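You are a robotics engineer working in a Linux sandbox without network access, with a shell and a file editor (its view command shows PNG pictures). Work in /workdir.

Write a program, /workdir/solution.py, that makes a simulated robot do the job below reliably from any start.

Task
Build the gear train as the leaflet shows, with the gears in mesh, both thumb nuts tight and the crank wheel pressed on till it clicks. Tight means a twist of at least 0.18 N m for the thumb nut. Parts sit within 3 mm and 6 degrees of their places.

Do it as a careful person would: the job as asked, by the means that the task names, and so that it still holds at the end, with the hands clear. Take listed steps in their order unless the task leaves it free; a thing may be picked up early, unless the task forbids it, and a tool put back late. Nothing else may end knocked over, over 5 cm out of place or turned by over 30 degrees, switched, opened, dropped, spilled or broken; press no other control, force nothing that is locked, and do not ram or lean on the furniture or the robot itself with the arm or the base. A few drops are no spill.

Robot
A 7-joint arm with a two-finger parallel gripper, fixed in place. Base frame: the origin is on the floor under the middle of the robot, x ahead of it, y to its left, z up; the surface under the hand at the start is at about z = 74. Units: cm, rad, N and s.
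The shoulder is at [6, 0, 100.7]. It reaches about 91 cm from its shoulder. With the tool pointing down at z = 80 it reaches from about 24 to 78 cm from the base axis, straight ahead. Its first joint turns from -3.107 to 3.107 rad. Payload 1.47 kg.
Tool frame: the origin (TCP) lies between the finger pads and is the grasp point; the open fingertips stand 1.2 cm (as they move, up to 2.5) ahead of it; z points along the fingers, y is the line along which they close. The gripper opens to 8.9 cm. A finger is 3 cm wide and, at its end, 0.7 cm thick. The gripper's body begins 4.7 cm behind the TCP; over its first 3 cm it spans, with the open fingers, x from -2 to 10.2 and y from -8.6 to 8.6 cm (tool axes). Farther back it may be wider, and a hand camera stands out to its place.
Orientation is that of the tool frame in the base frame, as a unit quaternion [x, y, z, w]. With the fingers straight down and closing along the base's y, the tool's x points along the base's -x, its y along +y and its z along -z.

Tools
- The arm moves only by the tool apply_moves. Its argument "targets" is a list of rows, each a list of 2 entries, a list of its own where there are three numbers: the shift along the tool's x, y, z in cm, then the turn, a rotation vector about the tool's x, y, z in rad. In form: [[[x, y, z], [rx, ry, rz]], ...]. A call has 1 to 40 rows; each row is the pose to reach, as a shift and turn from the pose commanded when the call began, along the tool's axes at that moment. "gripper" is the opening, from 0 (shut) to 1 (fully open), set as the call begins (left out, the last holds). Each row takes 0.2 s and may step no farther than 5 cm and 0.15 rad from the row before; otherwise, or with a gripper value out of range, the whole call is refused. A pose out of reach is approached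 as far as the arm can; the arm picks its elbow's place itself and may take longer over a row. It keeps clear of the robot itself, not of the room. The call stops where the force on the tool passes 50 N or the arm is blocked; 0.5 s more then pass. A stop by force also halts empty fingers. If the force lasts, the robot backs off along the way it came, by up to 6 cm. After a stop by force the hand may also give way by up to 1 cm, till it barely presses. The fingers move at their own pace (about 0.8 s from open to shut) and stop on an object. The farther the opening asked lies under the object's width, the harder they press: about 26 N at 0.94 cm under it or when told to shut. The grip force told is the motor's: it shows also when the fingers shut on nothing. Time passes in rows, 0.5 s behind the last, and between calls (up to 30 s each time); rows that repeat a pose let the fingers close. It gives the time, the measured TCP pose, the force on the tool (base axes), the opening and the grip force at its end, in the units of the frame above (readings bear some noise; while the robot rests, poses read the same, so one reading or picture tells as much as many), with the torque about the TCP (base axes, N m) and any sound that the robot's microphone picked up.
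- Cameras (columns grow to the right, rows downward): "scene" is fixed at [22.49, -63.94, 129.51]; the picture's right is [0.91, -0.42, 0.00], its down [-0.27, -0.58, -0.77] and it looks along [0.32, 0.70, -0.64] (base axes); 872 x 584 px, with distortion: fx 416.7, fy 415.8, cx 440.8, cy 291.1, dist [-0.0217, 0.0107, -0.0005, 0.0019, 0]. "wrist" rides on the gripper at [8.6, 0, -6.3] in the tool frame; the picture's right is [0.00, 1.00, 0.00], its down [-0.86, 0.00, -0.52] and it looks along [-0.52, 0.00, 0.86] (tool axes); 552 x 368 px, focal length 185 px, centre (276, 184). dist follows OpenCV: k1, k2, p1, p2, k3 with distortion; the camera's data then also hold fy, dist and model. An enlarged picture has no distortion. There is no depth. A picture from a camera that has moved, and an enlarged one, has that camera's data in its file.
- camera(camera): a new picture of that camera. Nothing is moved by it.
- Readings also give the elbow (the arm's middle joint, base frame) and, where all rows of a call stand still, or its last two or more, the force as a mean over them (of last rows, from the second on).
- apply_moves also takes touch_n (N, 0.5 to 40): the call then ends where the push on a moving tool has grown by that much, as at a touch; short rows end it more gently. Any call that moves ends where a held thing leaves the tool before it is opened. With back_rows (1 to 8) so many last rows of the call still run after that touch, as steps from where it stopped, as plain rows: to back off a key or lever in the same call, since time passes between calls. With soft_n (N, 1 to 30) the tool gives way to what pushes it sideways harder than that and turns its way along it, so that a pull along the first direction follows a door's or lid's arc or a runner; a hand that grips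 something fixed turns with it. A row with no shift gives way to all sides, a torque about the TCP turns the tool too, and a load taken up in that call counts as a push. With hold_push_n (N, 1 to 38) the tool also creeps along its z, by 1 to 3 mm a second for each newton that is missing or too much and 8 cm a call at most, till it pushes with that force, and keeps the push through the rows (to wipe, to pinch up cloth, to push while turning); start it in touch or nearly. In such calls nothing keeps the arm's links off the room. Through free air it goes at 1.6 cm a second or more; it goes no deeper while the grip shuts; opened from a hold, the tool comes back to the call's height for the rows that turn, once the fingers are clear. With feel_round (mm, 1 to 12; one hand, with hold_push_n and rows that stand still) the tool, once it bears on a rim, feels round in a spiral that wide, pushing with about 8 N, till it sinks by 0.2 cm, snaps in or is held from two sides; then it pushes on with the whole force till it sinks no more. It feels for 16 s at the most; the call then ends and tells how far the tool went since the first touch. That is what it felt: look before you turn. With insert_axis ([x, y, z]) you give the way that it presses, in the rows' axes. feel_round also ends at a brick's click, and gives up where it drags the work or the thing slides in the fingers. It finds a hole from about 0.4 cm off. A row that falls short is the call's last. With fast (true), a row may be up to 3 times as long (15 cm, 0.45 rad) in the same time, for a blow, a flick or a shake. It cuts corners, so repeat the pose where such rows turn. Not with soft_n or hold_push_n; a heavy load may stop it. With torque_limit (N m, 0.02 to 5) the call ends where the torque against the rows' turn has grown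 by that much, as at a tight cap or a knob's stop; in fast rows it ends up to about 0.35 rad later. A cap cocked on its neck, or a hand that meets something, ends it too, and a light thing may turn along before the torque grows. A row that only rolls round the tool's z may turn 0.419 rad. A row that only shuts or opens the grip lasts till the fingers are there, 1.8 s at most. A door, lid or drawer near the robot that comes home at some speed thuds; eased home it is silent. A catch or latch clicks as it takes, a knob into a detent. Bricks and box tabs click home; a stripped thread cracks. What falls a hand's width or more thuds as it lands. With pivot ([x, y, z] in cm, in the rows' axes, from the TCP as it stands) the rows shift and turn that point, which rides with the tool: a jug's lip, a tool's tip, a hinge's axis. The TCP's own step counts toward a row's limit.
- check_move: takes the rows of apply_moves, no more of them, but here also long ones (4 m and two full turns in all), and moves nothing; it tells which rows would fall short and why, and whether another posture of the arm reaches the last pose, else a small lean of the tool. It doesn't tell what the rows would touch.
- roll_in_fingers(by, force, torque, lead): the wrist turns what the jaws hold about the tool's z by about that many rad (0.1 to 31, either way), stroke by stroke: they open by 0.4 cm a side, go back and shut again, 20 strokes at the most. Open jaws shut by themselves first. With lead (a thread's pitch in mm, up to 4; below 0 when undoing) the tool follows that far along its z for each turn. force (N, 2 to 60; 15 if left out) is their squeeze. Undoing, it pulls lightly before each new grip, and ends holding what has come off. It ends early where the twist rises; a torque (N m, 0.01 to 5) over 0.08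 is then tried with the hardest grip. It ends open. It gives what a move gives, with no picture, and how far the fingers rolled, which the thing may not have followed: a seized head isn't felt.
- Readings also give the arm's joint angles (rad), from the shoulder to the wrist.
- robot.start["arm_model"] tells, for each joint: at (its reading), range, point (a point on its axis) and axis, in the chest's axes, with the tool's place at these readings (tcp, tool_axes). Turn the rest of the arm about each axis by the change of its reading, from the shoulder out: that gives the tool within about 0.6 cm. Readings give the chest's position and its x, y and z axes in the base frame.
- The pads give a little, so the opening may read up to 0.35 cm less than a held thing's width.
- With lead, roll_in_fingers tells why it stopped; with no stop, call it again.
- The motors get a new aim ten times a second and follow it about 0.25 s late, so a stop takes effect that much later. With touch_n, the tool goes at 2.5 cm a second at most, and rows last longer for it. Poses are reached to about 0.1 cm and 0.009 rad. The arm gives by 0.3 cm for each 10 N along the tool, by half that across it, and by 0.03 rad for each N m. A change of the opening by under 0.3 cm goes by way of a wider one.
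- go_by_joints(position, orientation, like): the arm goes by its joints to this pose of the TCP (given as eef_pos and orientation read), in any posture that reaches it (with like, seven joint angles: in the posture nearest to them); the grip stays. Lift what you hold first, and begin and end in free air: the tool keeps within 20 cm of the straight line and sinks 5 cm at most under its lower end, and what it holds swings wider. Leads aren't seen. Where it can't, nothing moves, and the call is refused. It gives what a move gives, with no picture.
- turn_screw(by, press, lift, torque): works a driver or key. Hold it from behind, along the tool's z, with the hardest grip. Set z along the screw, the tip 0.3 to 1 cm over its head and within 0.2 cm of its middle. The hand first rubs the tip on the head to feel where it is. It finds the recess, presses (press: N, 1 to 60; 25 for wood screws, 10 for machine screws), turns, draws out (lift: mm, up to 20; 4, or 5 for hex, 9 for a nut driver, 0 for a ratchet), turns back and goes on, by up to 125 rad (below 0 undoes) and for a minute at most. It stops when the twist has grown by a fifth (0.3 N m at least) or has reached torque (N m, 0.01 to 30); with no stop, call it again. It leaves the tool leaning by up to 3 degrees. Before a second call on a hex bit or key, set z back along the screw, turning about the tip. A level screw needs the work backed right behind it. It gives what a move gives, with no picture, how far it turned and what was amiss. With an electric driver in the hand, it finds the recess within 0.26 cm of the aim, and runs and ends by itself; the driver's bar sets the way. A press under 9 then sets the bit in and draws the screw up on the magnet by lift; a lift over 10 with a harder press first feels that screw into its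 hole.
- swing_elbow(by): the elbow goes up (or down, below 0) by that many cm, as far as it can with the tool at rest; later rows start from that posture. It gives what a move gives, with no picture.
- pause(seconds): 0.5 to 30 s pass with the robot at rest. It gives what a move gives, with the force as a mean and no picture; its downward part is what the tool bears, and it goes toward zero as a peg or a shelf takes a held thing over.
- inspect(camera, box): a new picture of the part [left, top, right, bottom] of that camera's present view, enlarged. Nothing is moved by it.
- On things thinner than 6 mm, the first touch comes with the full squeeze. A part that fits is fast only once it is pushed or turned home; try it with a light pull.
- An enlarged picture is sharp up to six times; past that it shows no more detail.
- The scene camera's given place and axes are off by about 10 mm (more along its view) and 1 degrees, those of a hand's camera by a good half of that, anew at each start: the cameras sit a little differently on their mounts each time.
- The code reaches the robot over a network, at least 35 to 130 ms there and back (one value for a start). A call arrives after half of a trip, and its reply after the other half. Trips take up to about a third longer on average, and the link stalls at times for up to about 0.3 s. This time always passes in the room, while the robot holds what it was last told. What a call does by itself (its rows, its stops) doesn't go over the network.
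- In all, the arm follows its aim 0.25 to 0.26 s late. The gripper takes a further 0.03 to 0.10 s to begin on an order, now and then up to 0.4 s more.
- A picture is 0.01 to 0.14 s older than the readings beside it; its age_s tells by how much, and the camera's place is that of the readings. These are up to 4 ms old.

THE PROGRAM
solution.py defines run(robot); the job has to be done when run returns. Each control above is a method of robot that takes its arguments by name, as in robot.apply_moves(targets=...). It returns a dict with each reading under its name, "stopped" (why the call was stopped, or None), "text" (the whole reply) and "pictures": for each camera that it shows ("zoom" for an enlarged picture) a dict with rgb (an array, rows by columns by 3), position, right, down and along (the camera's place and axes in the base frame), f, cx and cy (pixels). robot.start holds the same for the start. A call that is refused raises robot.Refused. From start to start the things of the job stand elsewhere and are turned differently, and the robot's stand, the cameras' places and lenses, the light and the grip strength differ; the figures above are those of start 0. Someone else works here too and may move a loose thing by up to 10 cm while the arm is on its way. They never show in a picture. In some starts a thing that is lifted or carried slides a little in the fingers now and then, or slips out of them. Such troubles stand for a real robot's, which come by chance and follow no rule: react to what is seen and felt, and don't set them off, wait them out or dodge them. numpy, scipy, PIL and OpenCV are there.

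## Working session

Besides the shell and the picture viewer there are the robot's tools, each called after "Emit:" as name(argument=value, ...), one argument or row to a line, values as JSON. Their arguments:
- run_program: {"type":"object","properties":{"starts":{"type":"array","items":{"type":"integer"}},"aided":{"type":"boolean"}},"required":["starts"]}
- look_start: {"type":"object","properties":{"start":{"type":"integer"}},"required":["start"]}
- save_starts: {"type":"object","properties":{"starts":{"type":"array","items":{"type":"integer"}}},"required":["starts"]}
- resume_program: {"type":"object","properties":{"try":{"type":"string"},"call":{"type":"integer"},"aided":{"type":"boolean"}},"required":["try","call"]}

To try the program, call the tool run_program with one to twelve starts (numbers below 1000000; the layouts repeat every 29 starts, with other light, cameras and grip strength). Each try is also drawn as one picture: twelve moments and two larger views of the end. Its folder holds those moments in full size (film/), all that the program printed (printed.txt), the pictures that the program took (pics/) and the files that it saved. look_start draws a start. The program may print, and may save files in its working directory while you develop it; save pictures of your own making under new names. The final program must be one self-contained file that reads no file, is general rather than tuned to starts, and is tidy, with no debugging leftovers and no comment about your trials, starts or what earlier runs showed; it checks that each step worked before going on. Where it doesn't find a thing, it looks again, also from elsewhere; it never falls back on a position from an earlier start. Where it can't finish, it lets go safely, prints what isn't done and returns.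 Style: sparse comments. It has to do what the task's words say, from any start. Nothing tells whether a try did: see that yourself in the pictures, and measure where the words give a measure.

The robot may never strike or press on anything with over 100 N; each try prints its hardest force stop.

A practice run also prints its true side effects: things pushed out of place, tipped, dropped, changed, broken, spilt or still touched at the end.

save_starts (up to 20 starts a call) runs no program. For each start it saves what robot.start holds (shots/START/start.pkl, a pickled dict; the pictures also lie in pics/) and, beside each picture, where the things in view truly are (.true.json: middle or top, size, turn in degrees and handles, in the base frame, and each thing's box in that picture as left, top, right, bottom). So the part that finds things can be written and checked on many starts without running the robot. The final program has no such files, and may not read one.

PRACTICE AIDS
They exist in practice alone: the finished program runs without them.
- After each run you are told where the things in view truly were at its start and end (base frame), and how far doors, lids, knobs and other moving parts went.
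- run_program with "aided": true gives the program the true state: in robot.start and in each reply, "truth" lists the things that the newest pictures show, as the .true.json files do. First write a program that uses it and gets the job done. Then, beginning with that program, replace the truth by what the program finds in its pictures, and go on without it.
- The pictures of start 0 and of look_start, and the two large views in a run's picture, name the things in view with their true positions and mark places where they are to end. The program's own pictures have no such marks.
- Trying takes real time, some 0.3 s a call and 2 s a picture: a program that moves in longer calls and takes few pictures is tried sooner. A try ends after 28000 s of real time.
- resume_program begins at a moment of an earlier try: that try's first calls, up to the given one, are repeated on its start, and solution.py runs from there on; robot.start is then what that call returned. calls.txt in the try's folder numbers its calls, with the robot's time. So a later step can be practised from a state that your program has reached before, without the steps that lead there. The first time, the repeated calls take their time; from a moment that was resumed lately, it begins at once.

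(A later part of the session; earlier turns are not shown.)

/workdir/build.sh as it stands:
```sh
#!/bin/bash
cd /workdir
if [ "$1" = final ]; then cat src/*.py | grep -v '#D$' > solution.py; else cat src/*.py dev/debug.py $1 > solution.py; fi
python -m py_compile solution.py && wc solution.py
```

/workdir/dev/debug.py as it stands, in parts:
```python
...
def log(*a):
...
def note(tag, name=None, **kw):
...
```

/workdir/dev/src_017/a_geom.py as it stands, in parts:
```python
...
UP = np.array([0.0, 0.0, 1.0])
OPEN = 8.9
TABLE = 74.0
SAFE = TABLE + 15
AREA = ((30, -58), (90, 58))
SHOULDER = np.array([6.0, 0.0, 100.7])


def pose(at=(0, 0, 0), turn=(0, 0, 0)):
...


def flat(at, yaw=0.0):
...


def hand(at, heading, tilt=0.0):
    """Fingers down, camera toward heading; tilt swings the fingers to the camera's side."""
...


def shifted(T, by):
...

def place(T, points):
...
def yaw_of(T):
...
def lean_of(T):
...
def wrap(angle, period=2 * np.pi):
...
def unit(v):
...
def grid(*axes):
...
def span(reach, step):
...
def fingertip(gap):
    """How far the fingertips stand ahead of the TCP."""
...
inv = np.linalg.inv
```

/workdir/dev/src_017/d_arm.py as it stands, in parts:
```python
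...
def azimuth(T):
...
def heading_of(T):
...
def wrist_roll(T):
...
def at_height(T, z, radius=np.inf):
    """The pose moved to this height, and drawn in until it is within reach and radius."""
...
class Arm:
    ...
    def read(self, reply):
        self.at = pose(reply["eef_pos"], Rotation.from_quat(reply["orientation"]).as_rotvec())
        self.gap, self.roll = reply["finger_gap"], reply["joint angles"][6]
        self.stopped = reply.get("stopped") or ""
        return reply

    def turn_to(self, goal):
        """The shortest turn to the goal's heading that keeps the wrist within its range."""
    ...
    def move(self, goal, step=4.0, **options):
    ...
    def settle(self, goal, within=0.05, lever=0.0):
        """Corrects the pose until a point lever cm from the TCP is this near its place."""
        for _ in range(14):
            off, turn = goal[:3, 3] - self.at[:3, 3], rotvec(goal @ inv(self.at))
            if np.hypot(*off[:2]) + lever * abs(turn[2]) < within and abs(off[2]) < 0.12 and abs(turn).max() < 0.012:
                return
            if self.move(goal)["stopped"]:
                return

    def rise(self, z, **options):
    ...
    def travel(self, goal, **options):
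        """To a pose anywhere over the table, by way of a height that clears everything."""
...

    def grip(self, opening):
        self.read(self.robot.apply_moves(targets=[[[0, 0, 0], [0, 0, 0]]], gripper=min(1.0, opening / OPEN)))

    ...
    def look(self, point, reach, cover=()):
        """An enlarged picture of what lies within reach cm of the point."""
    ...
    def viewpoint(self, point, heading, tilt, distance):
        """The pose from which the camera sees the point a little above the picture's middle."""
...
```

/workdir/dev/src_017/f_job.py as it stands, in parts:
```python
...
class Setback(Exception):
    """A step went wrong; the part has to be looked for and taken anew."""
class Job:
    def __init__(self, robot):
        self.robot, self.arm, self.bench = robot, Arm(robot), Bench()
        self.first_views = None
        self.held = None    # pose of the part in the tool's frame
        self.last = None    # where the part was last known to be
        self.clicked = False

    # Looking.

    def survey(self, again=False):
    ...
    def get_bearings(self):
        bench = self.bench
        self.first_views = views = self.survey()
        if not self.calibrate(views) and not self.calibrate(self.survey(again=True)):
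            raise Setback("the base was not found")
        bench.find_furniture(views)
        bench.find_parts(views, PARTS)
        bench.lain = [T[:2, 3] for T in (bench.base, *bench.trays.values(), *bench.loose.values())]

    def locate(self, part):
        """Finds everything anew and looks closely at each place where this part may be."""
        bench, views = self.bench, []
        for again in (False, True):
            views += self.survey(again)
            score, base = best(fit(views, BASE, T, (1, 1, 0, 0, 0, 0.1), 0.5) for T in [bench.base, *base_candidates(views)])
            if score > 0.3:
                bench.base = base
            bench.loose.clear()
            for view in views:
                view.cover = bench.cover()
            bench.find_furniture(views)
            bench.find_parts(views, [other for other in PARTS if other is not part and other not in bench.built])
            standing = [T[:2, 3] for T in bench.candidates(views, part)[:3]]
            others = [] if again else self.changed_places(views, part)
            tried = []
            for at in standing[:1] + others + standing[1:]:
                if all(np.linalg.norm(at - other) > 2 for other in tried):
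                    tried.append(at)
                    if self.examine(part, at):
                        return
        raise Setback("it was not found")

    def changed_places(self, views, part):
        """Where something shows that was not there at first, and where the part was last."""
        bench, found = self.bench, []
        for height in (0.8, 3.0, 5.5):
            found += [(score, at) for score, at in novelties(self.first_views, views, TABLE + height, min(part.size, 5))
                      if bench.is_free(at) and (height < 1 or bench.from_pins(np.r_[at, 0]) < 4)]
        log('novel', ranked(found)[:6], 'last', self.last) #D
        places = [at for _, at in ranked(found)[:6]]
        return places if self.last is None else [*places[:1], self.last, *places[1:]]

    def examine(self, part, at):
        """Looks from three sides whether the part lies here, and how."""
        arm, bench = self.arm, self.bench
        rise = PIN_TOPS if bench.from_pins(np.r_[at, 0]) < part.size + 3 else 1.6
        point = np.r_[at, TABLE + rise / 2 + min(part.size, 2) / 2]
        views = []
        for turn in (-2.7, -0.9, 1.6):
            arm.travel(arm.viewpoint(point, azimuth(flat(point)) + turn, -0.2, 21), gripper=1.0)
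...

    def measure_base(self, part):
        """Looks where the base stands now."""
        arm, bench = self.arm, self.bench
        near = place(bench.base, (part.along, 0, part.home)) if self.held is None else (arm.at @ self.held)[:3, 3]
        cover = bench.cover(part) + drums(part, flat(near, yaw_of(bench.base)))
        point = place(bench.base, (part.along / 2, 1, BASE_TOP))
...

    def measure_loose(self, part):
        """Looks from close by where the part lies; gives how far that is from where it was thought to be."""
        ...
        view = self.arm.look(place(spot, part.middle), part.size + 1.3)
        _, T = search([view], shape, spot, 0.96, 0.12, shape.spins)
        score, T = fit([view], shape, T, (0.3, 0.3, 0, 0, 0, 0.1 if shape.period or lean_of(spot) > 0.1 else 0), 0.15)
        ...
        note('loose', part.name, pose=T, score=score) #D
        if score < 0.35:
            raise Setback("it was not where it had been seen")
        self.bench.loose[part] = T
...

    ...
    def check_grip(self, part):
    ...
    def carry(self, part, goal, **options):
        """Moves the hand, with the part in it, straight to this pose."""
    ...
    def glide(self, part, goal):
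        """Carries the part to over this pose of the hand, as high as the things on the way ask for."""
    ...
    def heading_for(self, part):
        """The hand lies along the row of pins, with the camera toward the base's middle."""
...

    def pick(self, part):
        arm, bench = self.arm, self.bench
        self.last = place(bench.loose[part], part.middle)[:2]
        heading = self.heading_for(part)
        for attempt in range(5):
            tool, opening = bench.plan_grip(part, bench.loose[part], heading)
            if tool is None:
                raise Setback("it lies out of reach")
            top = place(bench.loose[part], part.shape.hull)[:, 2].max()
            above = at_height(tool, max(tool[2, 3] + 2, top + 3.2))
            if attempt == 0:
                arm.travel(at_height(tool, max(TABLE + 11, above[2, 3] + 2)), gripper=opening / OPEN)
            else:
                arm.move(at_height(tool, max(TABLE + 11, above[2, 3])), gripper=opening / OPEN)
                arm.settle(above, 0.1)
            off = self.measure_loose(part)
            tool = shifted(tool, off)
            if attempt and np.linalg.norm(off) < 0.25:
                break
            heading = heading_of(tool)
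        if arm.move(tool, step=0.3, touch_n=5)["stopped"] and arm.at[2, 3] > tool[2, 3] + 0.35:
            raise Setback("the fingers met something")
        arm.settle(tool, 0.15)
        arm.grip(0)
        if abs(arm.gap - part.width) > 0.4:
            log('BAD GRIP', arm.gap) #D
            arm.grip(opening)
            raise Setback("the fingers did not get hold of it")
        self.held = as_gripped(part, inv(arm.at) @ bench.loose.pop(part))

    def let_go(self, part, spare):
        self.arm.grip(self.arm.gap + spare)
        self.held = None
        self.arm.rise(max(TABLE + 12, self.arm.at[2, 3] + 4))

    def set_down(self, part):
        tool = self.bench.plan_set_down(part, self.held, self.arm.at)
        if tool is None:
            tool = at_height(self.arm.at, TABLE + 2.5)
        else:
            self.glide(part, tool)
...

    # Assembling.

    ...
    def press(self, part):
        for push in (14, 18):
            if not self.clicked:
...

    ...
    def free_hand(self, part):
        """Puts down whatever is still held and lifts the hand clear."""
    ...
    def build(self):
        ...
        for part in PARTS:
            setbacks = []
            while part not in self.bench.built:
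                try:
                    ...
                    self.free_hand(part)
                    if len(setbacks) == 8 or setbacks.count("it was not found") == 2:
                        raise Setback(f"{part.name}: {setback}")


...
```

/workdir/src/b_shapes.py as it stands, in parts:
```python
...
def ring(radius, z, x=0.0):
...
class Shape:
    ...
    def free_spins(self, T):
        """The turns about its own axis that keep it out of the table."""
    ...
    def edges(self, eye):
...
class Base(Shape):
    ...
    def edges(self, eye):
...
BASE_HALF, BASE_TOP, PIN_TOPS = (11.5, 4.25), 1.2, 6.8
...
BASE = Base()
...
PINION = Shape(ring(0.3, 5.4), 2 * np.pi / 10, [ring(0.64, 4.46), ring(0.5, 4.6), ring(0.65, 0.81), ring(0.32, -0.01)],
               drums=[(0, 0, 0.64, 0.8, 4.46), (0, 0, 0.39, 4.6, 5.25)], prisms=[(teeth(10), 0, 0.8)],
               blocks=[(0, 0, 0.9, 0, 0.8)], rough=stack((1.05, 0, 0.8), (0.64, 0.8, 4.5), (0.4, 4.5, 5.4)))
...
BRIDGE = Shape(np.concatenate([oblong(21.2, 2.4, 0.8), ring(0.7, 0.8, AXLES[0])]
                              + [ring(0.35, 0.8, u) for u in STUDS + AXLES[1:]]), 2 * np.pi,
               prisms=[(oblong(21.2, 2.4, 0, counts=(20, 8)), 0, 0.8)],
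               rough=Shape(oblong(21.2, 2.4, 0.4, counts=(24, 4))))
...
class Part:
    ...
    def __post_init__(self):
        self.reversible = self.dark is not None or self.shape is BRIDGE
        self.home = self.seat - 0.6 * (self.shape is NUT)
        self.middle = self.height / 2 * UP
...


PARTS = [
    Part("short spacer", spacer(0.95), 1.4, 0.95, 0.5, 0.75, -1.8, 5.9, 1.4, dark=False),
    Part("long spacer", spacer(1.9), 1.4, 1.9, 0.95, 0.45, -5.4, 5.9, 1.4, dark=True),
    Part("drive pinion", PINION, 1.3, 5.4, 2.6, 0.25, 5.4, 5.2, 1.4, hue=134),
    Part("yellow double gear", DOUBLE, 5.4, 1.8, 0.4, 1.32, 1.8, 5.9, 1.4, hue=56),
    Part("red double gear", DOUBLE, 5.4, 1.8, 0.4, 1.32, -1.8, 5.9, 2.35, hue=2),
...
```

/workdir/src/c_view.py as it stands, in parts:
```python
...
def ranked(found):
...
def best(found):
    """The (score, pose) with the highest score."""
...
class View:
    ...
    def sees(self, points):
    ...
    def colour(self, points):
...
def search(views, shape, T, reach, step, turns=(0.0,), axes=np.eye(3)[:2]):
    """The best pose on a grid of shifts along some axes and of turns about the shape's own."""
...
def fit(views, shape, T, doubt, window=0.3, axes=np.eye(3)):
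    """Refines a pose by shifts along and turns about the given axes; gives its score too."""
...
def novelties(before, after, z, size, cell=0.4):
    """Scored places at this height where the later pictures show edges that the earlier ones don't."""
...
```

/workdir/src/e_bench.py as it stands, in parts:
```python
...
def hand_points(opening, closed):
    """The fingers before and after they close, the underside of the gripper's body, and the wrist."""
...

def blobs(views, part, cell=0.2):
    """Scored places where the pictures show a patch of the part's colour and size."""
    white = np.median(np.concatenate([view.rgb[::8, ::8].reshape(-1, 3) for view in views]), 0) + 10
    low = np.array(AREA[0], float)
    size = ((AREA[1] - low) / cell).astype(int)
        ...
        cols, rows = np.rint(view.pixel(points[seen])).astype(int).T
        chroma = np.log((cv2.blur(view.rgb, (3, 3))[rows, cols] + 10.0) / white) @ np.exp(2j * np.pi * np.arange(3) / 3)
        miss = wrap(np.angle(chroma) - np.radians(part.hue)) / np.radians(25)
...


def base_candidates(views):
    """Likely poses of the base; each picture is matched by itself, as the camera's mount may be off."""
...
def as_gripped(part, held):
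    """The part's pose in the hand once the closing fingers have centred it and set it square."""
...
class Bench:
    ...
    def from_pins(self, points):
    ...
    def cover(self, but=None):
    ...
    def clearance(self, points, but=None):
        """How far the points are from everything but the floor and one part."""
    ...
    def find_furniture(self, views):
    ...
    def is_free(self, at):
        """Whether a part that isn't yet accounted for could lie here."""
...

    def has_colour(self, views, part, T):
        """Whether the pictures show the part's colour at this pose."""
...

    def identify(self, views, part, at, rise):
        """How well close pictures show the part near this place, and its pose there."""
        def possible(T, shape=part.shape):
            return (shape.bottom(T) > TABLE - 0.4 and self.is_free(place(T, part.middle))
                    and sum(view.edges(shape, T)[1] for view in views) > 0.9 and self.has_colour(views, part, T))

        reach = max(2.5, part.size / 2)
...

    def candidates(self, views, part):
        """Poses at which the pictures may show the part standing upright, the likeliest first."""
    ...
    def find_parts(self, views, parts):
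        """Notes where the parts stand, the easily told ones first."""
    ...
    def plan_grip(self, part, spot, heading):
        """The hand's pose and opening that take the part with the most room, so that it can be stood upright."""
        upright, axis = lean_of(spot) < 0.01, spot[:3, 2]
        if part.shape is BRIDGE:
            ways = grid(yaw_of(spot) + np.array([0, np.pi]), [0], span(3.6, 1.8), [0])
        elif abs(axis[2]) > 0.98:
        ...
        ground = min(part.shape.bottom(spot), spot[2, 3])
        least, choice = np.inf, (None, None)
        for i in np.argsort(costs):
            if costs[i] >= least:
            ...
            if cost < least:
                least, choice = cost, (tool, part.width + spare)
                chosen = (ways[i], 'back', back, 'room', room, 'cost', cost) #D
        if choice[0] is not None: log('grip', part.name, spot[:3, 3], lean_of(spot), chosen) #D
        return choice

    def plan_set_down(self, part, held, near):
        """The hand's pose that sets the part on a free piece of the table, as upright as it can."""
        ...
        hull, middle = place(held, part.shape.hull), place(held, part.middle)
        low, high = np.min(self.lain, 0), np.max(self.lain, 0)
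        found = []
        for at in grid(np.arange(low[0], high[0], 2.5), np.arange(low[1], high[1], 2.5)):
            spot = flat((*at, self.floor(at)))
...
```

```bash
cd /workdir; python - <<'E'
p='src/e_bench.py'; s=open(p).read()
a=s.index("    def has_colour("); b=s.index("    def identify(")
s=s[:a]+'''    def has_colour(self, view, part, T):
        """Whether the picture shows the part's colour at this pose."""
        body = place(T, part.body)
        seen = view.sees(body)
        if seen.mean() < 0.3:
            return False
        tone = np.log((view.colour(body[seen]) + 5) / self.white)
        tint = tone @ TINT
        if part.hue is None:
            return abs(tint) < 0.4 and part.dark in (None, tone.mean() < -0.7)
        return abs(tint) > 0.3 and abs(wrap(np.angle(tint, deg=True) - part.hue, 360)) < 20 + 20 * (part.shape is PINION)

'''+s[b:]
s=s.replace('''                    and sum(view.edges(shape, T)[1] for view in views) > 0.9 and self.has_colour(views, part, T))''',
'''                    and sum(view.edges(shape, T)[1] for view in views) > 0.9
                    and any(self.has_colour(view, part, T) for view in views))''')
s=s.replace('''def blobs(views, part, cell=0.2):
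    """Scored places where the pictures show a patch of the part's colour and size."""
    white = np.median(np.concatenate([view.rgb[::8, ::8].reshape(-1, 3) for view in views]), 0) + 10
''','''def white_of(views):
    return np.median(np.concatenate([view.rgb[::8, ::8].reshape(-1, 3) for view in views]), 0) + 10


def blobs(views, part, cell=0.2):
    """Scored places where the pictures show a patch of the part's colour and size."""
    white = white_of(views)
''')
s=s.replace("/ white) @ np.exp(2j * np.pi * np.arange(3) / 3)","/ white) @ TINT")
s=s.replace("span(3.6, 1.8), [0])","span(7.2, 1.8), [0])")
s=s.replace('''        least, choice = np.inf, (None, None)
''','''        least, choice = np.inf, None
''')
s=s.replace("least, choice = cost, (tool, part.width + spare)","least, choice = cost, (tool, part.width + spare, room)")
s=s.replace("if choice[0] is not None: log(","if choice is not None: log(")
s=s.replace('''        """The hand's pose and opening that take the part with the most room, so that it can be stood upright."""''',
'''        """The hand's pose and opening that best take the part so that it can be stood upright, and the room they have."""''')
s=s.replace('''    def plan_set_down(''','''    def plan_drag(self, part):
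        """Where the shut fingertips can bear on the part, and the shift that draws it into the open."""
        spot = self.loose[part]
        hull, top = place(spot, part.shape.hull) + 0.4 * UP, place(spot, part.waist * UP) + 0.4 * UP
        way = max(3.5 * unit(ring(1, 0)[:, 0]), key=lambda way: sum(
            min(self.clearance(hull + share * way, part), 2) for share in (0.15, 0.4, 0.7, 1)))
        tools = [hand(top + share * way + fingertip(0) * UP, heading)
                 for share in (0, min(0.3, part.width / 12)) for heading in np.arange(0, 2 * np.pi, 0.26)]
        points = hand_points(0, 0)
        return max(tools, key=lambda T: min(self.clearance(place(T, points), part), 0.7) - 0.02 * abs(wrist_roll(T))), way

    def plan_set_down(''')
s=s.replace('''        low, high = np.min(self.lain, 0), np.max(self.lain, 0)
''','''        low, high = np.min(self.lain, 0), np.max(self.lain, 0)
        low[0] = max(low[0], self.base[0, 3] - 18)
''')
open(p,'w').write(s)

p='src/a_geom.py'; s=open(p).read()
s=s.replace("SHOULDER = np.array([6.0, 0.0, 100.7])\n","SHOULDER = np.array([6.0, 0.0, 100.7])\nTINT = np.exp(2j * np.pi * np.arange(3) / 3)\n")
open(p,'w').write(s)

p='src/d_arm.py'; s=open(p).read()
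s=s.replace('''        self.stopped = reply.get("stopped") or ""
''','''        self.force, self.stopped = np.linalg.norm(reply["force"]), reply.get("stopped") or ""
''')
s=s.replace('''            if self.move(goal)["stopped"]:
                return
''','''            if self.force > 6 or self.move(goal)["stopped"]:
                return
''')
s=s.replace('''    def grip(self, opening):''','''    def raise_elbow(self):
        try:
            self.read(self.robot.swing_elbow(by=25))
        except self.robot.Refused:
            pass

    def grip(self, opening):''')
open(p,'w').write(s)

p='src/f_job.py'; s=open(p).read()
s=s.replace('''        bench.find_furniture(views)
        bench.find_parts(views, PARTS)
''','''        bench.white = white_of(views)
        bench.find_furniture(views)
        bench.find_parts(views, PARTS)
''')
a=s.index("    def locate("); b=s.index("    def measure_base(")
s=s[:a]+'''    def locate(self, part):
        """Looks where the part was last; then finds everything anew and looks at each place where it may be."""
        bench, views = self.bench, []
        if self.last is not None and self.examine(part, self.last):
            return
        for again in (False, True):
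            views += self.survey(again)
            score, base = best(fit(views, BASE, T, (1, 1, 0, 0, 0, 0.1), 0.5) for T in [bench.base, *base_candidates(views)])
            if score > 0.3:
                bench.base = base
            bench.loose.clear()
            for view in views:
                view.cover = bench.cover()
            bench.find_furniture(views)
            bench.find_parts(views, [other for other in PARTS if other is not part and other not in bench.built])
            standing = [T[:2, 3] for T in bench.candidates(views, part)[:3]]
            others = self.hiding_places(part) if again else self.changed_places(views, part)
            tried = []
            for at in standing[:1] + others + standing[1:]:
                if all(np.linalg.norm(at - other) > 2 for other in tried):
                    tried.append(at)
                    if self.examine(part, at):
                        return
        raise Setback("it was not found")

    def changed_places(self, views, part):
        """Where something shows that was not there at first."""
        bench, found = self.bench, []
        for height in (0.8, 3.0, 5.5):
            found += [(score, at) for score, at in novelties(self.first_views, views, TABLE + height, min(part.size, 5))
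                      if bench.is_free(at) and (height < 1 or bench.from_pins(np.r_[at, 0]) < 4)]
        log('novel', ranked(found)[:8], 'last', self.last) #D
        return [at for _, at in ranked(found)[:8]]

    def hiding_places(self, part):
        """Places all over the base, where pins and gears hide things from afar; the nearest to the part's pin first."""
        spots = sorted(grid(span(9, 4.5), (-2.5, 2.5), [0]), key=lambda spot: abs(spot[0] - part.along))
        return list(place(self.bench.base, spots)[:, :2])

    def examine(self, part, at):
        """Looks from three sides whether the part lies here, and how; in doubt, from three more."""
        arm, bench = self.arm, self.bench
        found = []
        for turns in ((-2.7, -0.9, 1.6), (2.6, 0.5, -1.8)):
            rise = PIN_TOPS if bench.from_pins(np.r_[at, 0]) < part.size + 3 else 1.6
            point = np.r_[at, TABLE + rise / 2 + min(part.size, 2) / 2]
            views = []
            for turn in turns:
                arm.travel(arm.viewpoint(point, azimuth(flat(point)) + turn, -0.2, 21), gripper=1.0)
                views.append(arm.look(point, part.size + 2 + rise / 5, bench.cover(part)))
            found.append(bench.identify(views, part, at, rise))
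            score, T = best(found)
            log('examined', part.name, found[-1][0], *((found[-1][1][:3, 3], 'axis', found[-1][1][:3, 2]) if found[-1][1] is not None else (np.r_[at, 0], 'axis', UP))) #D
            note('examine', part.name, pose=found[-1][1], score=found[-1][0], at=at, rise=rise) #D
            if not 0.5 * part.sure < score < part.sure:
                break
            at = place(T, part.middle)[:2]
        if score < 0.8 * part.sure:
            return False
        if part.reversible and T[2, 2] < 0:
            T = T @ part.flip
        if lean_of(T) < 0.12 - 0.05 * (part.shape is BRIDGE):
            floor = bench.floor(T[:3, 3])
            T = flat((*T[:2, 3], floor if T[2, 3] < floor + 0.15 else T[2, 3]), yaw_of(T))
        bench.loose[part] = T
        return True

'''+s[b:]
s=s.replace("_, T = search([view], shape, spot, 0.96, 0.12, shape.spins)","_, T = search([view], shape, spot, 0.96, 0.12, shape.free_spins(spot))")
s=s.replace('''        if score < 0.35:
            raise Setback("it was not where it had been seen")''','''        if score < 0.6 * part.sure:
            raise Setback("it was not where it had been seen")''')
a=s.index("    def pick("); b=s.index("    # Assembling.")
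s=s[:a]+'''    def pick(self, part):
        arm, bench = self.arm, self.bench
        self.last = place(bench.loose[part], part.middle)[:2]
        heading = self.heading_for(part)
        for attempt in range(5):
            plan = bench.plan_grip(part, bench.loose[part], heading)
            if plan is None:
                raise Setback("it lies out of reach")
            tool, opening, room = plan
            top = place(bench.loose[part], part.shape.hull)[:, 2].max()
            above = at_height(tool, max(tool[2, 3] + 2, top + 3.2))
            if attempt == 0:
                arm.travel(at_height(tool, max(TABLE + 11, above[2, 3] + 2)), gripper=opening / OPEN)
            elif room < -0.3:
                self.drag(part)
                raise Setback("it lay too close to something")
            else:
                arm.move(at_height(tool, max(TABLE + 11, above[2, 3])), gripper=opening / OPEN)
                if arm.move(above, step=0.6, touch_n=5)["stopped"] if room < 0 else arm.settle(above, 0.1):
                    break
            off = self.measure_loose(part)
            tool = shifted(tool, off)
            if attempt and np.linalg.norm(off) < 0.25:
                break
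            heading = heading_of(tool)
        if not arm.move(tool, step=0.3, touch_n=5)["stopped"]:
            arm.settle(tool, 0.15)
        if arm.at[2, 3] < tool[2, 3] + 0.35:
            arm.grip(0)
            if abs(arm.gap - part.width) < 0.4:
                self.held = as_gripped(part, inv(arm.at) @ bench.loose.pop(part))
                return
            log('BAD GRIP', arm.gap) #D
            arm.grip(opening)
        elif room < 0.2:
            self.drag(part)
        raise Setback("the fingers did not get hold of it")

    def drag(self, part):
        """Draws a part that the fingers can't get round into the open, with their tips on its top."""
        arm = self.arm
        tool, way = self.bench.plan_drag(part)
        log('DRAG', part.name, tool[:3, 3], way) #D
        arm.travel(at_height(tool, max(TABLE + 11, tool[2, 3] + 4)), gripper=0.0)
        if arm.move(shifted(tool, -0.6 * UP), step=0.4, touch_n=2)["stopped"] and arm.at[2, 3] < tool[2, 3] + 2.5:
            arm.move(shifted(arm.at, way), step=0.25, hold_push_n=3, soft_n=8)
            self.last = self.last + way[:2]
        arm.rise(SAFE)

    def let_go(self, part, spare):
        self.arm.grip(self.arm.gap + spare)
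        self.held = None
        self.arm.rise(max(TABLE + 12, self.arm.at[2, 3] + 4))

    def set_down(self, part):
        arm = self.arm
        tool = self.bench.plan_set_down(part, self.held, arm.at)
        if tool is None:
            tool = at_height(arm.at, TABLE + 2.5)
        else:
            self.glide(part, tool)
            log('elbow', self.arm.elbow) #D
            if tool[2, 2] > -0.7:
                arm.raise_elbow()
            log('elbow', self.arm.elbow) #D
        for goal, step in ((shifted(tool, 0.8 * UP), 0.5), (shifted(tool, -0.25 * UP), 0.15)):
            reply = self.carry(part, goal, step=step, touch_n=3)
            if reply["stopped"] or "leant" in reply["text"]:
                break
        self.let_go(part, 1.4)

    def take_upright(self, part):
        """Takes the part so that it can go on its pin; one that has tipped over is stood up first."""
        if lean_of(self.bench.loose[part]) > 0.01:
            self.pick(part)
            self.set_down(part)
            raise Setback("it had to be stood up")
        self.pick(part)

'''+s[b:]
s=s.replace("for push in (14, 18):","for push in (14, 18, 25):")
s=s.replace('''            setbacks = []
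''','''            setbacks, self.last = [], None
''')
s=s.replace("len(setbacks) == 8 or","len(setbacks) == 14 or")
open(p,'w').write(s)
p='src/b_shapes.py'; s=open(p).read()
s=s.replace('''        self.home =''','''        self.sure = 0.42 if self.shape is PINION else 0.56
        self.home =''')
open(p,'w').write(s)
E
grep -h "^grip" runs/017*/log.txt runs/014*/log.txt | sed -E 's/^grip (.{14}).*\] ([0-9.]+) \(.*room ([-0-9.]+) .*/\3 \2 \1/' | sort -n | uniq | head -40 | tr '\n' ';'
```

```text
-1.567 0.461 first thumb nu;-1.502 0.760 first thumb nu;-1.331 0.448 first thumb nu;-1.291 0.432 first thumb nu;-1.288 2.713 first thumb nu;-1.276 2.727 first thumb nu;-1.250 2.700 first thumb nu;-1.213 0.448 first thumb nu;-1.168 2.692 first thumb nu;-1.166 2.651 first thumb nu;-1.156 2.355 first thumb nu;-1.125 2.685 first thumb nu;-0.985 0.000 bridge plate [;-0.977 0.000 bridge plate [;-0.969 0.000 bridge plate [;-0.962 0.000 bridge plate [;-0.948 0.000 bridge plate [;-0.945 0.000 bridge plate [;-0.942 0.000 bridge plate [;-0.939 0.000 bridge plate [;-0.938 0.000 bridge plate [;-0.935 0.000 bridge plate [;-0.925 0.000 bridge plate [;-0.921 0.000 bridge plate [;-0.794 0.041 bridge plate [;-0.749 0.041 bridge plate [;-0.618 1.952 first thumb nu;-0.588 1.950 first thumb nu;-0.580 1.996 first thumb nu;-0.575 1.997 first thumb nu;-0.557 1.996 first thumb nu;-0.522 2.016 first thumb nu;-0.520 1.997 first thumb nu;-0.278 1.744 drive pinion [;-0.274 1.727 drive pinion [;-0.273 1.723 drive pinion [;-0.271 1.711 drive pinion [;-0.271 1.744 drive pinion [;-0.268 1.727 drive pinion [;-0.262 1.711 drive pinion [;
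```

```bash
cd /workdir; python - <<'E'
p='src/f_job.py'; s=open(p).read()
s=s.replace('''                if arm.move(above, step=0.6, touch_n=5)["stopped"] if room < 0 else arm.settle(above, 0.1):
                    break
''','''                arm.settle(above, 0.1)
''')
s=s.replace('''        if score < 0.8 * part.sure:
            return False
''','''        if score < part.sure:
            if score < 0.8 * part.sure or any(np.linalg.norm(at - other) < 1 for other in self.doubtful):
                return False
            self.doubtful.append(at)
''')
s=s.replace('''        raise Setback("it was not found")''','''        self.doubtful.clear()
        raise Setback("it was not found")''')
s=s.replace('''        self.clicked = False

''','''        self.doubtful = []  # places already tried on a poor likeness
        self.clicked = False

''')
open(p,'w').write(s)
p='src/d_arm.py'; s=open(p).read()
s=s.replace('''        return reply

    def turn_to''','''        self.elbow = (reply['elbow'], reply['joint angles']) #D
        return reply

    def turn_to''')
open(p,'w').write(s)
E
cat > dev/mini.py <<'E'


_Job = Job
class Job(_Job):
    def build(self):
        self.get_bearings()
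        bench, arm = self.bench, self.arm
        for part, across, tilt in ((PARTS[2], 2.4, 1.4), (PARTS[6], 2.3, 0)):
            self.pick(part)
            tool = hand(place(bench.base, (0, -across, 9)), yaw_of(bench.base), tilt)
            tool = shifted(tool, (tool[:3, 3] - place(tool @ self.held, part.middle)) * (1, 1, 0))
            if tilt:
                tool = hand(place(bench.base, (2, -across, 9)), yaw_of(bench.base) + np.pi, 0.9)
            self.glide(part, tool)
            arm.move(shifted(arm.at, -7 * UP), step=0.3, touch_n=3)
            self.check_grip(part)
            self.let_go(part, 0.6)
            for attempt in range(4):
                try:
                    log('=====', part.name, attempt)
                    self.locate(part)
                    if attempt == 0:
                        self.drag(part); continue
                    self.take_upright(part); self.set_down(part); log('RECOVERED', part.name)
                    break
                except (Setback, self.robot.Refused) as e:
                    log('SETBACK', part.name, e); self.free_hand(part)
E
./build.sh dev/mini.py
```

```text
 1512  9063 73001 solution.py
```

Emit:
run_program(
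  starts=[3],
  aided=true,
)

```text
start 3: the program ran to its end; ended at 1260 s after 443 calls; force stops 0; side effects: none; picture: runs/018_start3/film.png
truly, at the start (base frame, cm): short spacer middle [40.5, 12.3, 74.5], turned -125.0 degrees; long spacer middle [70.8, -15.7, 74.9], turned -60.0 degrees; drive pinion middle [72.1, -10.4, 76.7], turned -89.0 degrees; yellow double gear middle [53.1, 17.2, 75.3], turned -88.0 degrees; red double gear middle [73.7, 0.1, 74.9], turned 153.0 degrees; blue output gear middle [68.9, 17.2, 75.0], turned -85.0 degrees; bridge plate middle [63.3, -40.7, 74.8], turned 4.0 degrees; thumb nut middle [73.3, -21.7, 74.7], turned -111.0 degrees; thumb nut middle [40.9, -12.0, 74.7], turned 1.0 degrees; crank wheel middle [68.5, -31.3, 75.9], turned -154.0 degrees; gear train base middle [58.0, -12.0, 77.3], turned -90.0 degrees; gear tray middle [61.0, 13.0, 74.6], turned -90.0 degrees
truly, at the end (base frame, cm): short spacer middle [40.5, 12.3, 74.5], turned -125.0 degrees; long spacer middle [70.8, -15.7, 74.9], turned -60.0 degrees; drive pinion middle [69.5, -3.2, 74.9], turned 93.0 degrees; yellow double gear middle [53.1, 17.2, 75.3], turned -88.0 degrees; red double gear middle [73.7, 0.1, 74.9], turned 153.0 degrees; blue output gear middle [68.9, 17.2, 75.0], turned -85.0 degrees; bridge plate middle [62.7, -12.7, 75.1], turned 91.0 degrees; thumb nut middle [73.3, -21.7, 74.7], turned -111.0 degrees; thumb nut middle [40.9, -12.0, 74.7], turned 1.0 degrees; crank wheel middle [68.5, -31.3, 75.9], turned -154.0 degrees; gear train base middle [57.8, -11.9, 77.3], turned -89.0 degrees; gear train leaflet middle [89.1, -13.0, 87.3], turned -91.0 degrees; gear tray middle [61.0, 13.0, 74.6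], turned -90.0 degrees; fittings tray middle [62.9, -35.7, 74.6], turned -85.0 degrees
Built, but the crank wheel was not heard to click.
```

```bash
cd /workdir; grep -v "^  move\|hunt\|found" runs/018_start3/log.txt | cut -c1-200 | sed -n 5,90p; grep -A8 DRAG runs/018_start3/log.txt | cut -c1-250 | head -60
```

```text
grip drive pinion [ 72.1  -10.35  74.  ] 0.000 ([4.713 0.    0.    0.    0.    1.4  ] back 0.000 room 3.123 cost 0.000)
loose drive pinion 0.778 [ 72.119 -10.387  74.   ] 0.960 moved [ 0.019 -0.037]
    truth 24 drive pinion (72.100 -10.400 76.700) yaw -89.000 tilt 0 (74.000 79.400)
grip drive pinion [ 72.119 -10.387  74.   ] 0.000 ([-1.57  0.    0.    0.    0.    1.4 ] back 0.000 room 3.086 cost 0.000)
loose drive pinion 0.735 [ 72.097 -10.411  74.   ] 1.586 moved [-0.022 -0.024]
    truth 25 drive pinion (72.100 -10.400 76.700) yaw -89.000 tilt 0 (74.000 79.400)
===== drive pinion 0
examined drive pinion 0.512 [ 60.688 -12.49   76.432] axis [-0.022  0.991 -0.128]
    truth 28 drive pinion (60.600 -9.800 76.100) yaw 24.000 tilt 98 (74.200 77.900)
DRAG drive pinion [61.009 -9.913 78.941] [3.5 0.  0. ]
===== drive pinion 1
examined drive pinion 0.000 [ 63.917 -11.352   0.   ] axis [0. 0. 1.]
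    truth 31 drive pinion (69.500 -3.200 74.900) yaw 93.000 tilt 98 (73.400 76.400)
base candidates ((0.788 [ 58.   -12.15  74.  ] 1.580) (0.592 [ 58.   -14.75  74.  ] 1.580) (0.279 [61.2  18.65 74.  ] -3.123) (0.401 [58.   -8.65 74.  ] 1.580) (0.222 [ 59.45 -12.15  74.  ] -1.563))
trays (([60.982 12.991] 0.001) ([ 62.906 -35.7  ] 0.085)) leaflet ([ 79.969 -12.962] 1.553)
novel ((3.018 [70.  -2.8]) (0.790 [ 56.8 -10.4]) (0.748 [ 57.2 -10.8]) (0.710 [ 56. -12.])) last [ 63.917 -11.352]
examined drive pinion 0.554 [72.216 -3.074 75.207] axis [-0.99  -0.057 -0.126]
    truth 52 drive pinion (69.500 -3.200 74.900) yaw 93.000 tilt 98 (73.400 76.400)
grip drive pinion [72.216 -3.074 75.207] 1.697 ([0.058 0.    0.    1.    1.05  0.7  ] back 0.000 room 0.361 cost 4.687)
loose drive pinion 0.593 [72.171 -3.087 75.207] -1.418 moved [-0.045 -0.012]
    truth 53 drive pinion (69.500 -3.200 74.900) yaw 93.000 tilt 98 (73.400 76.400)
grip drive pinion [72.171 -3.087 75.207] 1.697 ([0.057 0.    0.    1.    1.05  0.7  ] back 0.000 room 0.404 cost 4.270)
loose drive pinion 0.555 [72.186 -3.062 75.207] -1.418 moved [0.016 0.024]
    truth 54 drive pinion (69.500 -3.200 74.900) yaw 93.000 tilt 98 (73.400 76.400)
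SETBACK drive pinion the fingers did not get hold of it
===== drive pinion 2
examined drive pinion 0.552 [72.23  -3.071 75.278] axis [-0.99  -0.055 -0.13 ]
    truth 57 drive pinion (69.500 -3.200 74.900) yaw 93.000 tilt 98 (73.400 76.400)
grip drive pinion [72.23  -3.071 75.278] 1.701 ([0.056 0.    0.    1.    1.05  1.4  ] back 0.000 room 0.247 cost 4.655)
loose drive pinion 0.569 [72.167 -3.064 75.278] -1.127 moved [-0.063  0.007]
    truth 58 drive pinion (69.500 -3.200 74.900) yaw 93.000 tilt 98 (73.400 76.400)
grip drive pinion [72.167 -3.064 75.278] 1.701 ([0.055 0.    0.    1.    1.05  1.4  ] back 0.000 room 0.290 cost 4.242)
loose drive pinion 0.546 [72.186 -3.088 75.278] -1.129 moved [ 0.019 -0.024]
    truth 59 drive pinion (69.500 -3.200 74.900) yaw 93.000 tilt 98 (73.400 76.400)
SETBACK drive pinion the fingers did not get hold of it
===== drive pinion 3
examined drive pinion 0.583 [72.233 -3.076 75.249] axis [-0.99  -0.052 -0.134]
    truth 62 drive pinion (69.500 -3.200 74.900) yaw 93.000 tilt 98 (73.400 76.400)
grip drive pinion [72.233 -3.076 75.249] 1.705 ([0.052 0.    0.    1.    1.05  0.7  ] back 0.000 room 0.340 cost 4.778)
loose drive pinion 0.586 [72.188 -3.092 75.249] -1.412 moved [-0.045 -0.016]
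    truth 63 drive pinion (69.500 -3.200 74.900) yaw 93.000 tilt 98 (73.400 76.400)
grip drive pinion [72.188 -3.092 75.249] 1.705 ([0.056 0.    0.    1.    1.05  1.4  ] back 0.013 room 0.279 cost 4.391)
loose drive pinion 0.556 [72.192 -3.078 75.249] -1.439 moved [0.004 0.014]
    truth 64 drive pinion (69.500 -3.200 74.900) yaw 93.000 tilt 98 (73.400 76.400)
SETBACK drive pinion the fingers did not get hold of it
grip bridge plate [ 63.343 -40.692  74.4  ] 0.000 ([0.076 0.    0.    0.    0.    1.4  ] back 0.350 room 0.977 cost 0.225)
loose bridge plate 0.845 [ 63.285 -40.72   74.4  ] -3.067 moved [-0.058 -0.029]
    truth 65 bridge plate (63.300 -40.700 74.800) yaw 4.000 tilt 0 (74.400 75.200)
grip bridge plate [ 63.285 -40.72   74.4  ] 0.000 ([0.075 0.    0.    0.    0.    1.4  ] back 0.350 room 0.955 cost 0.000)
loose bridge plate 0.774 [ 63.284 -40.714  74.4  ] -3.065 moved [-0.001  0.006]
    truth 66 bridge plate (63.300 -40.700 74.800) yaw 4.000 tilt 0 (74.400 75.200)
===== bridge plate 0
examined bridge plate 0.808 [ 59.975 -11.795  75.241] axis [ 0. -0.  1.]
    truth 69 bridge plate (60.000 -11.800 75.600) yaw 91.000 tilt 0 (75.200 76.000)
DRAG bridge plate [ 60.651 -11.976  78.443] [ 3.381 -0.906  0.   ]
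===== bridge plate 1
examined bridge plate 0.493 [ 62.56  -12.745  74.794] axis [0.497 0.009 0.868]
    truth 72 bridge plate (62.800 -12.800 75.100) yaw 91.000 tilt 38 (74.000 76.100)
examined bridge plate 0.491 [ 62.553 -12.766  74.348] axis [0.347 0.006 0.938]
    truth 75 bridge plate (62.800 -12.800 75.100) yaw 91.000 tilt 38 (74.000 76.100)
grip bridge plate [ 62.56  -12.745  74.794] 0.520 ([ 1.585  0.     0.     0.    -0.     1.4  ] back 0.000 room -0.659 cost 31.269)
loose bridge plate 0.514 [ 62.735 -12.744  74.794] -1.556 moved [0.175 0.001]
    truth 76 bridge plate (62.800 -12.800 75.100) yaw 91.000 tilt 38 (74.000 76.100)
grip bridge plate [ 62.735 -12.744  74.794] 0.520 ([ 1.586  0.     0.     0.    -0.     1.4  ] back 0.000 room -0.659 cost 31.268)
DRAG bridge plate [ 63.634 -12.74   77.984] [3.5 0.  0. ]
SETBACK bridge plate it lay too close to something
===== bridge plate 2
examined bridge plate 0.519 [ 62.507 -12.716  74.804] axis [0.495 0.006 0.869]
    truth 79 bridge plate (62.800 -12.700 75.100) yaw 91.000 tilt 41 (74.000 76.200)
examined bridge plate 0.491 [ 62.455 -12.711  74.378] axis [0.379 0.008 0.925]
    truth 82 bridge plate (62.800 -12.700 75.100) yaw 91.000 tilt 41 (74.000 76.200)
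base candidates ((0.648 [ 57.75 -11.9   74.  ] 1.580) (0.310 [ 58.4 -11.9  74. ] -1.563) (0.342 [57.45 -6.4  74.  ] 1.600) (0.333 [ 57.85 -14.45  74.  ] 1.640) (0.195 [59.6  19.85 74.  ] -3.123))
trays (([60.945 13.004] -0.000) ([ 62.869 -35.698] 0.086)) leaflet ([ 79.518 -12.82 ] 1.551)
novel ((2.741 [57.2 -7.2]) (2.629 [58.4 -8. ]) (2.499 [59.2 -9.6])) last [ 66.258 -12.741]
examined bridge plate 0.418 [ 62.313 -12.731  75.21 ] axis [0.64  0.033 0.768]
    truth 103 bridge plate (62.800 -12.700 75.100) yaw 91.000 tilt 41 (74.000 76.200)
examined bridge plate 0.489 [ 62.45  -12.72   74.386] axis [0.381 0.007 0.925]
    truth 106 bridge plate (62.800 -12.700 75.100) yaw 91.000 tilt 41 (74.000 76.200)
examined bridge plate 0.388 [ 62.446 -12.43   74.321] axis [0.373 0.004 0.928]
    truth 109 bridge plate (62.800 -12.700 75.100) yaw 91.000 tilt 41 (74.000 76.200)
examined bridge plate 0.488 [ 62.431 -12.731  74.388] axis [0.386 0.004 0.923]
    truth 112 bridge plate (62.800 -12.700 75.100) yaw 91.000 tilt 41 (74.000 76.200)
base candidates ((0.665 [ 57.7  -11.85  74.  ] 1.580) (0.300 [ 58.4  -11.85  74.  ] -1.563) (0.294 [61.2  18.25 74.  ] 3.140) (0.389 [ 57.55 -14.6   74.  ] 1.580) (0.151 [63.8  -3.35 74.  ] -2.703))
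trays (([60.976 12.978] 0.000) ([ 62.88  -35.713] 0.085)) leaflet ([ 79.664 -12.831] 1.557)
examined bridge plate 0.706 [ 62.461 -12.72   74.799] axis [0.667 0.01  0.745]
    truth 127 bridge plate (62.800 -12.700 75.100) yaw 91.000 tilt 41 (74.000 76.200)
DRAG drive pinion [61.009 -9.913 78.941] [3.5 0.  0. ]
  move [61.009 -9.913 85.   ] 3 {'gripper': 0.0} err [ 0.021 -0.097 -0.04 ] [ 0.    -0.     0.001] F [0.1, 0.9, -0.5] gap 0.01 t 119.6 
  move [61.009 -9.913 78.341] 18 {'touch_n': 2} err [0.011 0.053 0.859] [ 0.    -0.    -0.001] F [-0.5, 0.6, 1.0] gap 0.01 t 123.6 stopped in row 17: the force on the tool changed by as much as was asked; the commanded pose now lies on the row's line
  move [64.52 -9.86 79.2 ] 15 {'hold_push_n': 3, 'soft_n': 8} err [ 0.08 -0.05 -0.59] [ 0.    -0.     0.002] F [0.2, -0.1, -0.1] gap 0.01 t 127.2 
  move [64.6  -9.91 82.61] 3 {} err [-0.07  0.01  0.  ] [-0.    -0.002 -0.002] F [0.0, 0.3, 0.0] gap 0.01 t 128.4 
  move [64.53 -9.9  89.  ] 3 {} err [-0.03 -0.07  0.  ] [-0.  0. -0.] F [1.1, 0.1, 0.6] gap 0.01 t 129.7 
===== drive pinion 1
  move [ 62.819 -11.349  91.464] 2 {'gripper': 1.0} err [-0.039  0.029  0.016] [ 0.002 -0.002  0.   ] F [0.7, 0.3, 0.8] gap 8.88 t 134.7 
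  move [ 64.163 -12.421  91.464] 2 {'gripper': 1.0} err [-0.003  0.021  0.016] [-0.002 -0.005  0.006] F [0.4, 0.2, 0.5] gap 8.88 t 138.6 
--
DRAG bridge plate [ 60.651 -11.976  78.443] [ 3.381 -0.906  0.   ]
  move [ 60.651 -11.976  85.   ] 3 {'gripper': 0.0} err [-0.021 -0.034 -0.04 ] [-0.006  0.004  0.005] F [0.2, 0.8, -0.3] gap 0.0 t 411.6 
  move [ 60.651 -11.976  77.843] 19 {'touch_n': 2} err [0.069 0.076 0.597] [0.004 0.002 0.005] F [0.0, 1.0, 0.7] gap 0.0 t 415.9 stopped in row 18: the force on the tool changed by as much as was asked; the commanded pose now lies on the row's line, 
  move [ 64.101 -12.806  78.44 ] 15 {'hold_push_n': 3, 'soft_n': 8} err [-0.061 -0.114 -0.19 ] [ 0.     0.002 -0.002] F [-0.1, -0.1, 1.4] gap 0.0 t 419.5 
  move [ 64.04 -12.92  82.25] 3 {} err [-0.04  0.07  0.04] [-0.    -0.006 -0.   ] F [-0.4, -0.5, 0.1] gap 0.0 t 420.8 
  move [ 64.   -12.85  89.  ] 3 {} err [0.08 0.   0.1 ] [ 0. -0.  0.] F [0.6, -0.4, -0.3] gap 0.0 t 422.0 
===== bridge plate 1
  move [ 62.463 -12.814  91.464] 2 {'gripper': 1.0} err [-0.023  0.004 -0.094] [ 0.002  0.005 -0.002] F [-0.6, 0.4, 0.3] gap 7.7 t 426.9 
  move [ 63.779 -13.922  91.464] 2 {'gripper': 1.0} err [-0.029 -0.048  0.026] [-0.001 -0.001 -0.001] F [0.6, 0.9, 0.1] gap 8.86 t 430.9 
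--
DRAG bridge plate [ 63.634 -12.74   77.984] [3.5 0.  0. ]
  move [ 62.77 -12.73  88.95] 3 {} err [0.06 0.03 0.12] [ 0.001 -0.001 -0.003] F [0.4, 0.5, -0.2] gap 3.8 t 517.1 
  move [ 63.634 -12.74   85.   ] 2 {'gripper': 0.0} err [-0.084 -0.02   0.03 ] [-0.004  0.004 -0.007] F [-0.3, 0.0, -0.5] gap 0.0 t 522.4 
  move [ 63.634 -12.74   77.384] 21 {'touch_n': 2} err [0.046 0.05  0.326] [-0.    -0.003  0.001] F [-0.1, -0.6, -0.4] gap 0.0 t 527.2 stopped in row 21: the force on the tool changed by as much as was asked; the commanded pose now lies on the row's 
  move [ 67.18 -12.69  77.71] 15 {'hold_push_n': 3, 'soft_n': 8} err [ 0.06 -0.05 -1.27] [ 0. -0. -0.] F [-2.7, 0.9, 3.8] gap 0.0 t 530.9 
  move [ 67.24 -12.74  80.44] 3 {} err [ 0.01  0.03 -0.14] [ 0. -0. -0.] F [0.2, 0.0, -0.1] gap 0.0 t 532.1 
  move [ 67.25 -12.71  89.  ] 4 {} err [-0.04  0.02 -0.01] [-0.001  0.001 -0.   ] F [-0.6, 0.0, 0.2] gap 0.0 t 533.5 
SETBACK bridge plate it lay too close to something
===== bridge plate 2
--
DRAG bridge plate [ 63.311 -12.368  77.94 ] [3.031 1.75  0.   ]
  move [ 62.67 -12.63  88.95] 3 {} err [-0.02  0.    0.1 ] [-0.     0.    -0.001] F [-0.7, 0.1, -0.1] gap 3.8 t 903.7 
  move [ 63.311 -12.368  85.   ] 2 {'gripper': 0.0} err [ 0.009  0.048 -0.07 ] [ 0.     0.003 -0.001] F [-0.1, -0.6, 0.2] gap 0.01 t 905.6 
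  move [ 63.311 -12.368  77.34 ] 20 {'touch_n': 2} err [ 0.049 -0.042  0.62 ] [-0.001  0.001 -0.001] F [0.1, 0.6, 0.6] gap 0.01 t 910.1 stopped in row 19: the force on the tool changed by as much as was asked; the commanded pose now lies on the row's
  move [ 66.391 -10.66   77.96 ] 15 {'hold_push_n': 3, 'soft_n': 8} err [ 0.059 -0.03  -1.53 ] [ 0. -0.  0.] F [-2.2, -1.5, 3.7] gap 0.01 t 913.7 
  move [ 66.45 -10.69  80.43] 3 {} err [ 0.01  0.   -0.28] [-0.001 -0.007  0.   ] F [-1.2, 0.2, 1.2] gap 0.01 t 915.0 
  move [ 66.46 -10.69  89.  ] 4 {} err [-0.05  0.01  0.12] [0.001 0.001 0.   ] F [-0.5, 0.6, -0.3] gap 0.01 t 916.4 
SETBACK bridge plate it lay too close to something
===== bridge plate 3
--
DRAG bridge plate [ 63.315 -12.369  77.94 ] [3.031 1.75  0.   ]
  move [ 62.7  -12.68  89.  ] 3 {} err [-0.02 -0.02  0.09] [-0.  0.  0.] F [-0.7, 0.9, 0.0] gap 3.8 t 1244.8 
  move [ 63.315 -12.369  85.   ] 2 {'gripper': 0.0} err [ 0.025 -0.031 -0.03 ] [ 0.     0.003 -0.005] F [-1.0, -0.2, 1.0] gap 0.0 t 1246.7 
  move [ 63.315 -12.369  77.34 ] 21 {'touch_n': 2} err [0.035 0.039 0.6  ] [0.    0.003 0.004] F [-0.4, 0.2, -0.1] gap 0.0 t 1251.4 stopped in row 21: the force on the tool changed by as much as was asked; the commanded pose now lies on the row's lin
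  move [ 66.381 -10.58   77.94 ] 15 {'hold_push_n': 3, 'soft_n': 8} err [ 0.019 -0.09  -1.52 ] [-0.001 -0.001 -0.001] F [-2.1, -1.2, 3.7] gap 0.0 t 1255.0 
  move [ 66.4  -10.67  80.42] 3 {} err [ 0.07  0.07 -0.1 ] [ 0.001 -0.001 -0.   ] F [0.6, -0.1, 1.0] gap 0.0 t 1256.3 
  move [ 66.47 -10.6   89.  ] 4 {} err [-0.03 -0.03  0.07] [ 0. -0.  0.] F [0.1, -0.9, 0.2] gap 0.0 t 1257.7 
SETBACK bridge plate it lay too close to something
  move [ 66.44 -10.63  93.07] 3 {} err [-0.06  0.07 -0.11] [-0.    -0.     0.001] F [-0.4, -0.4, -1.0] gap 0.0 t 1259.0 
```

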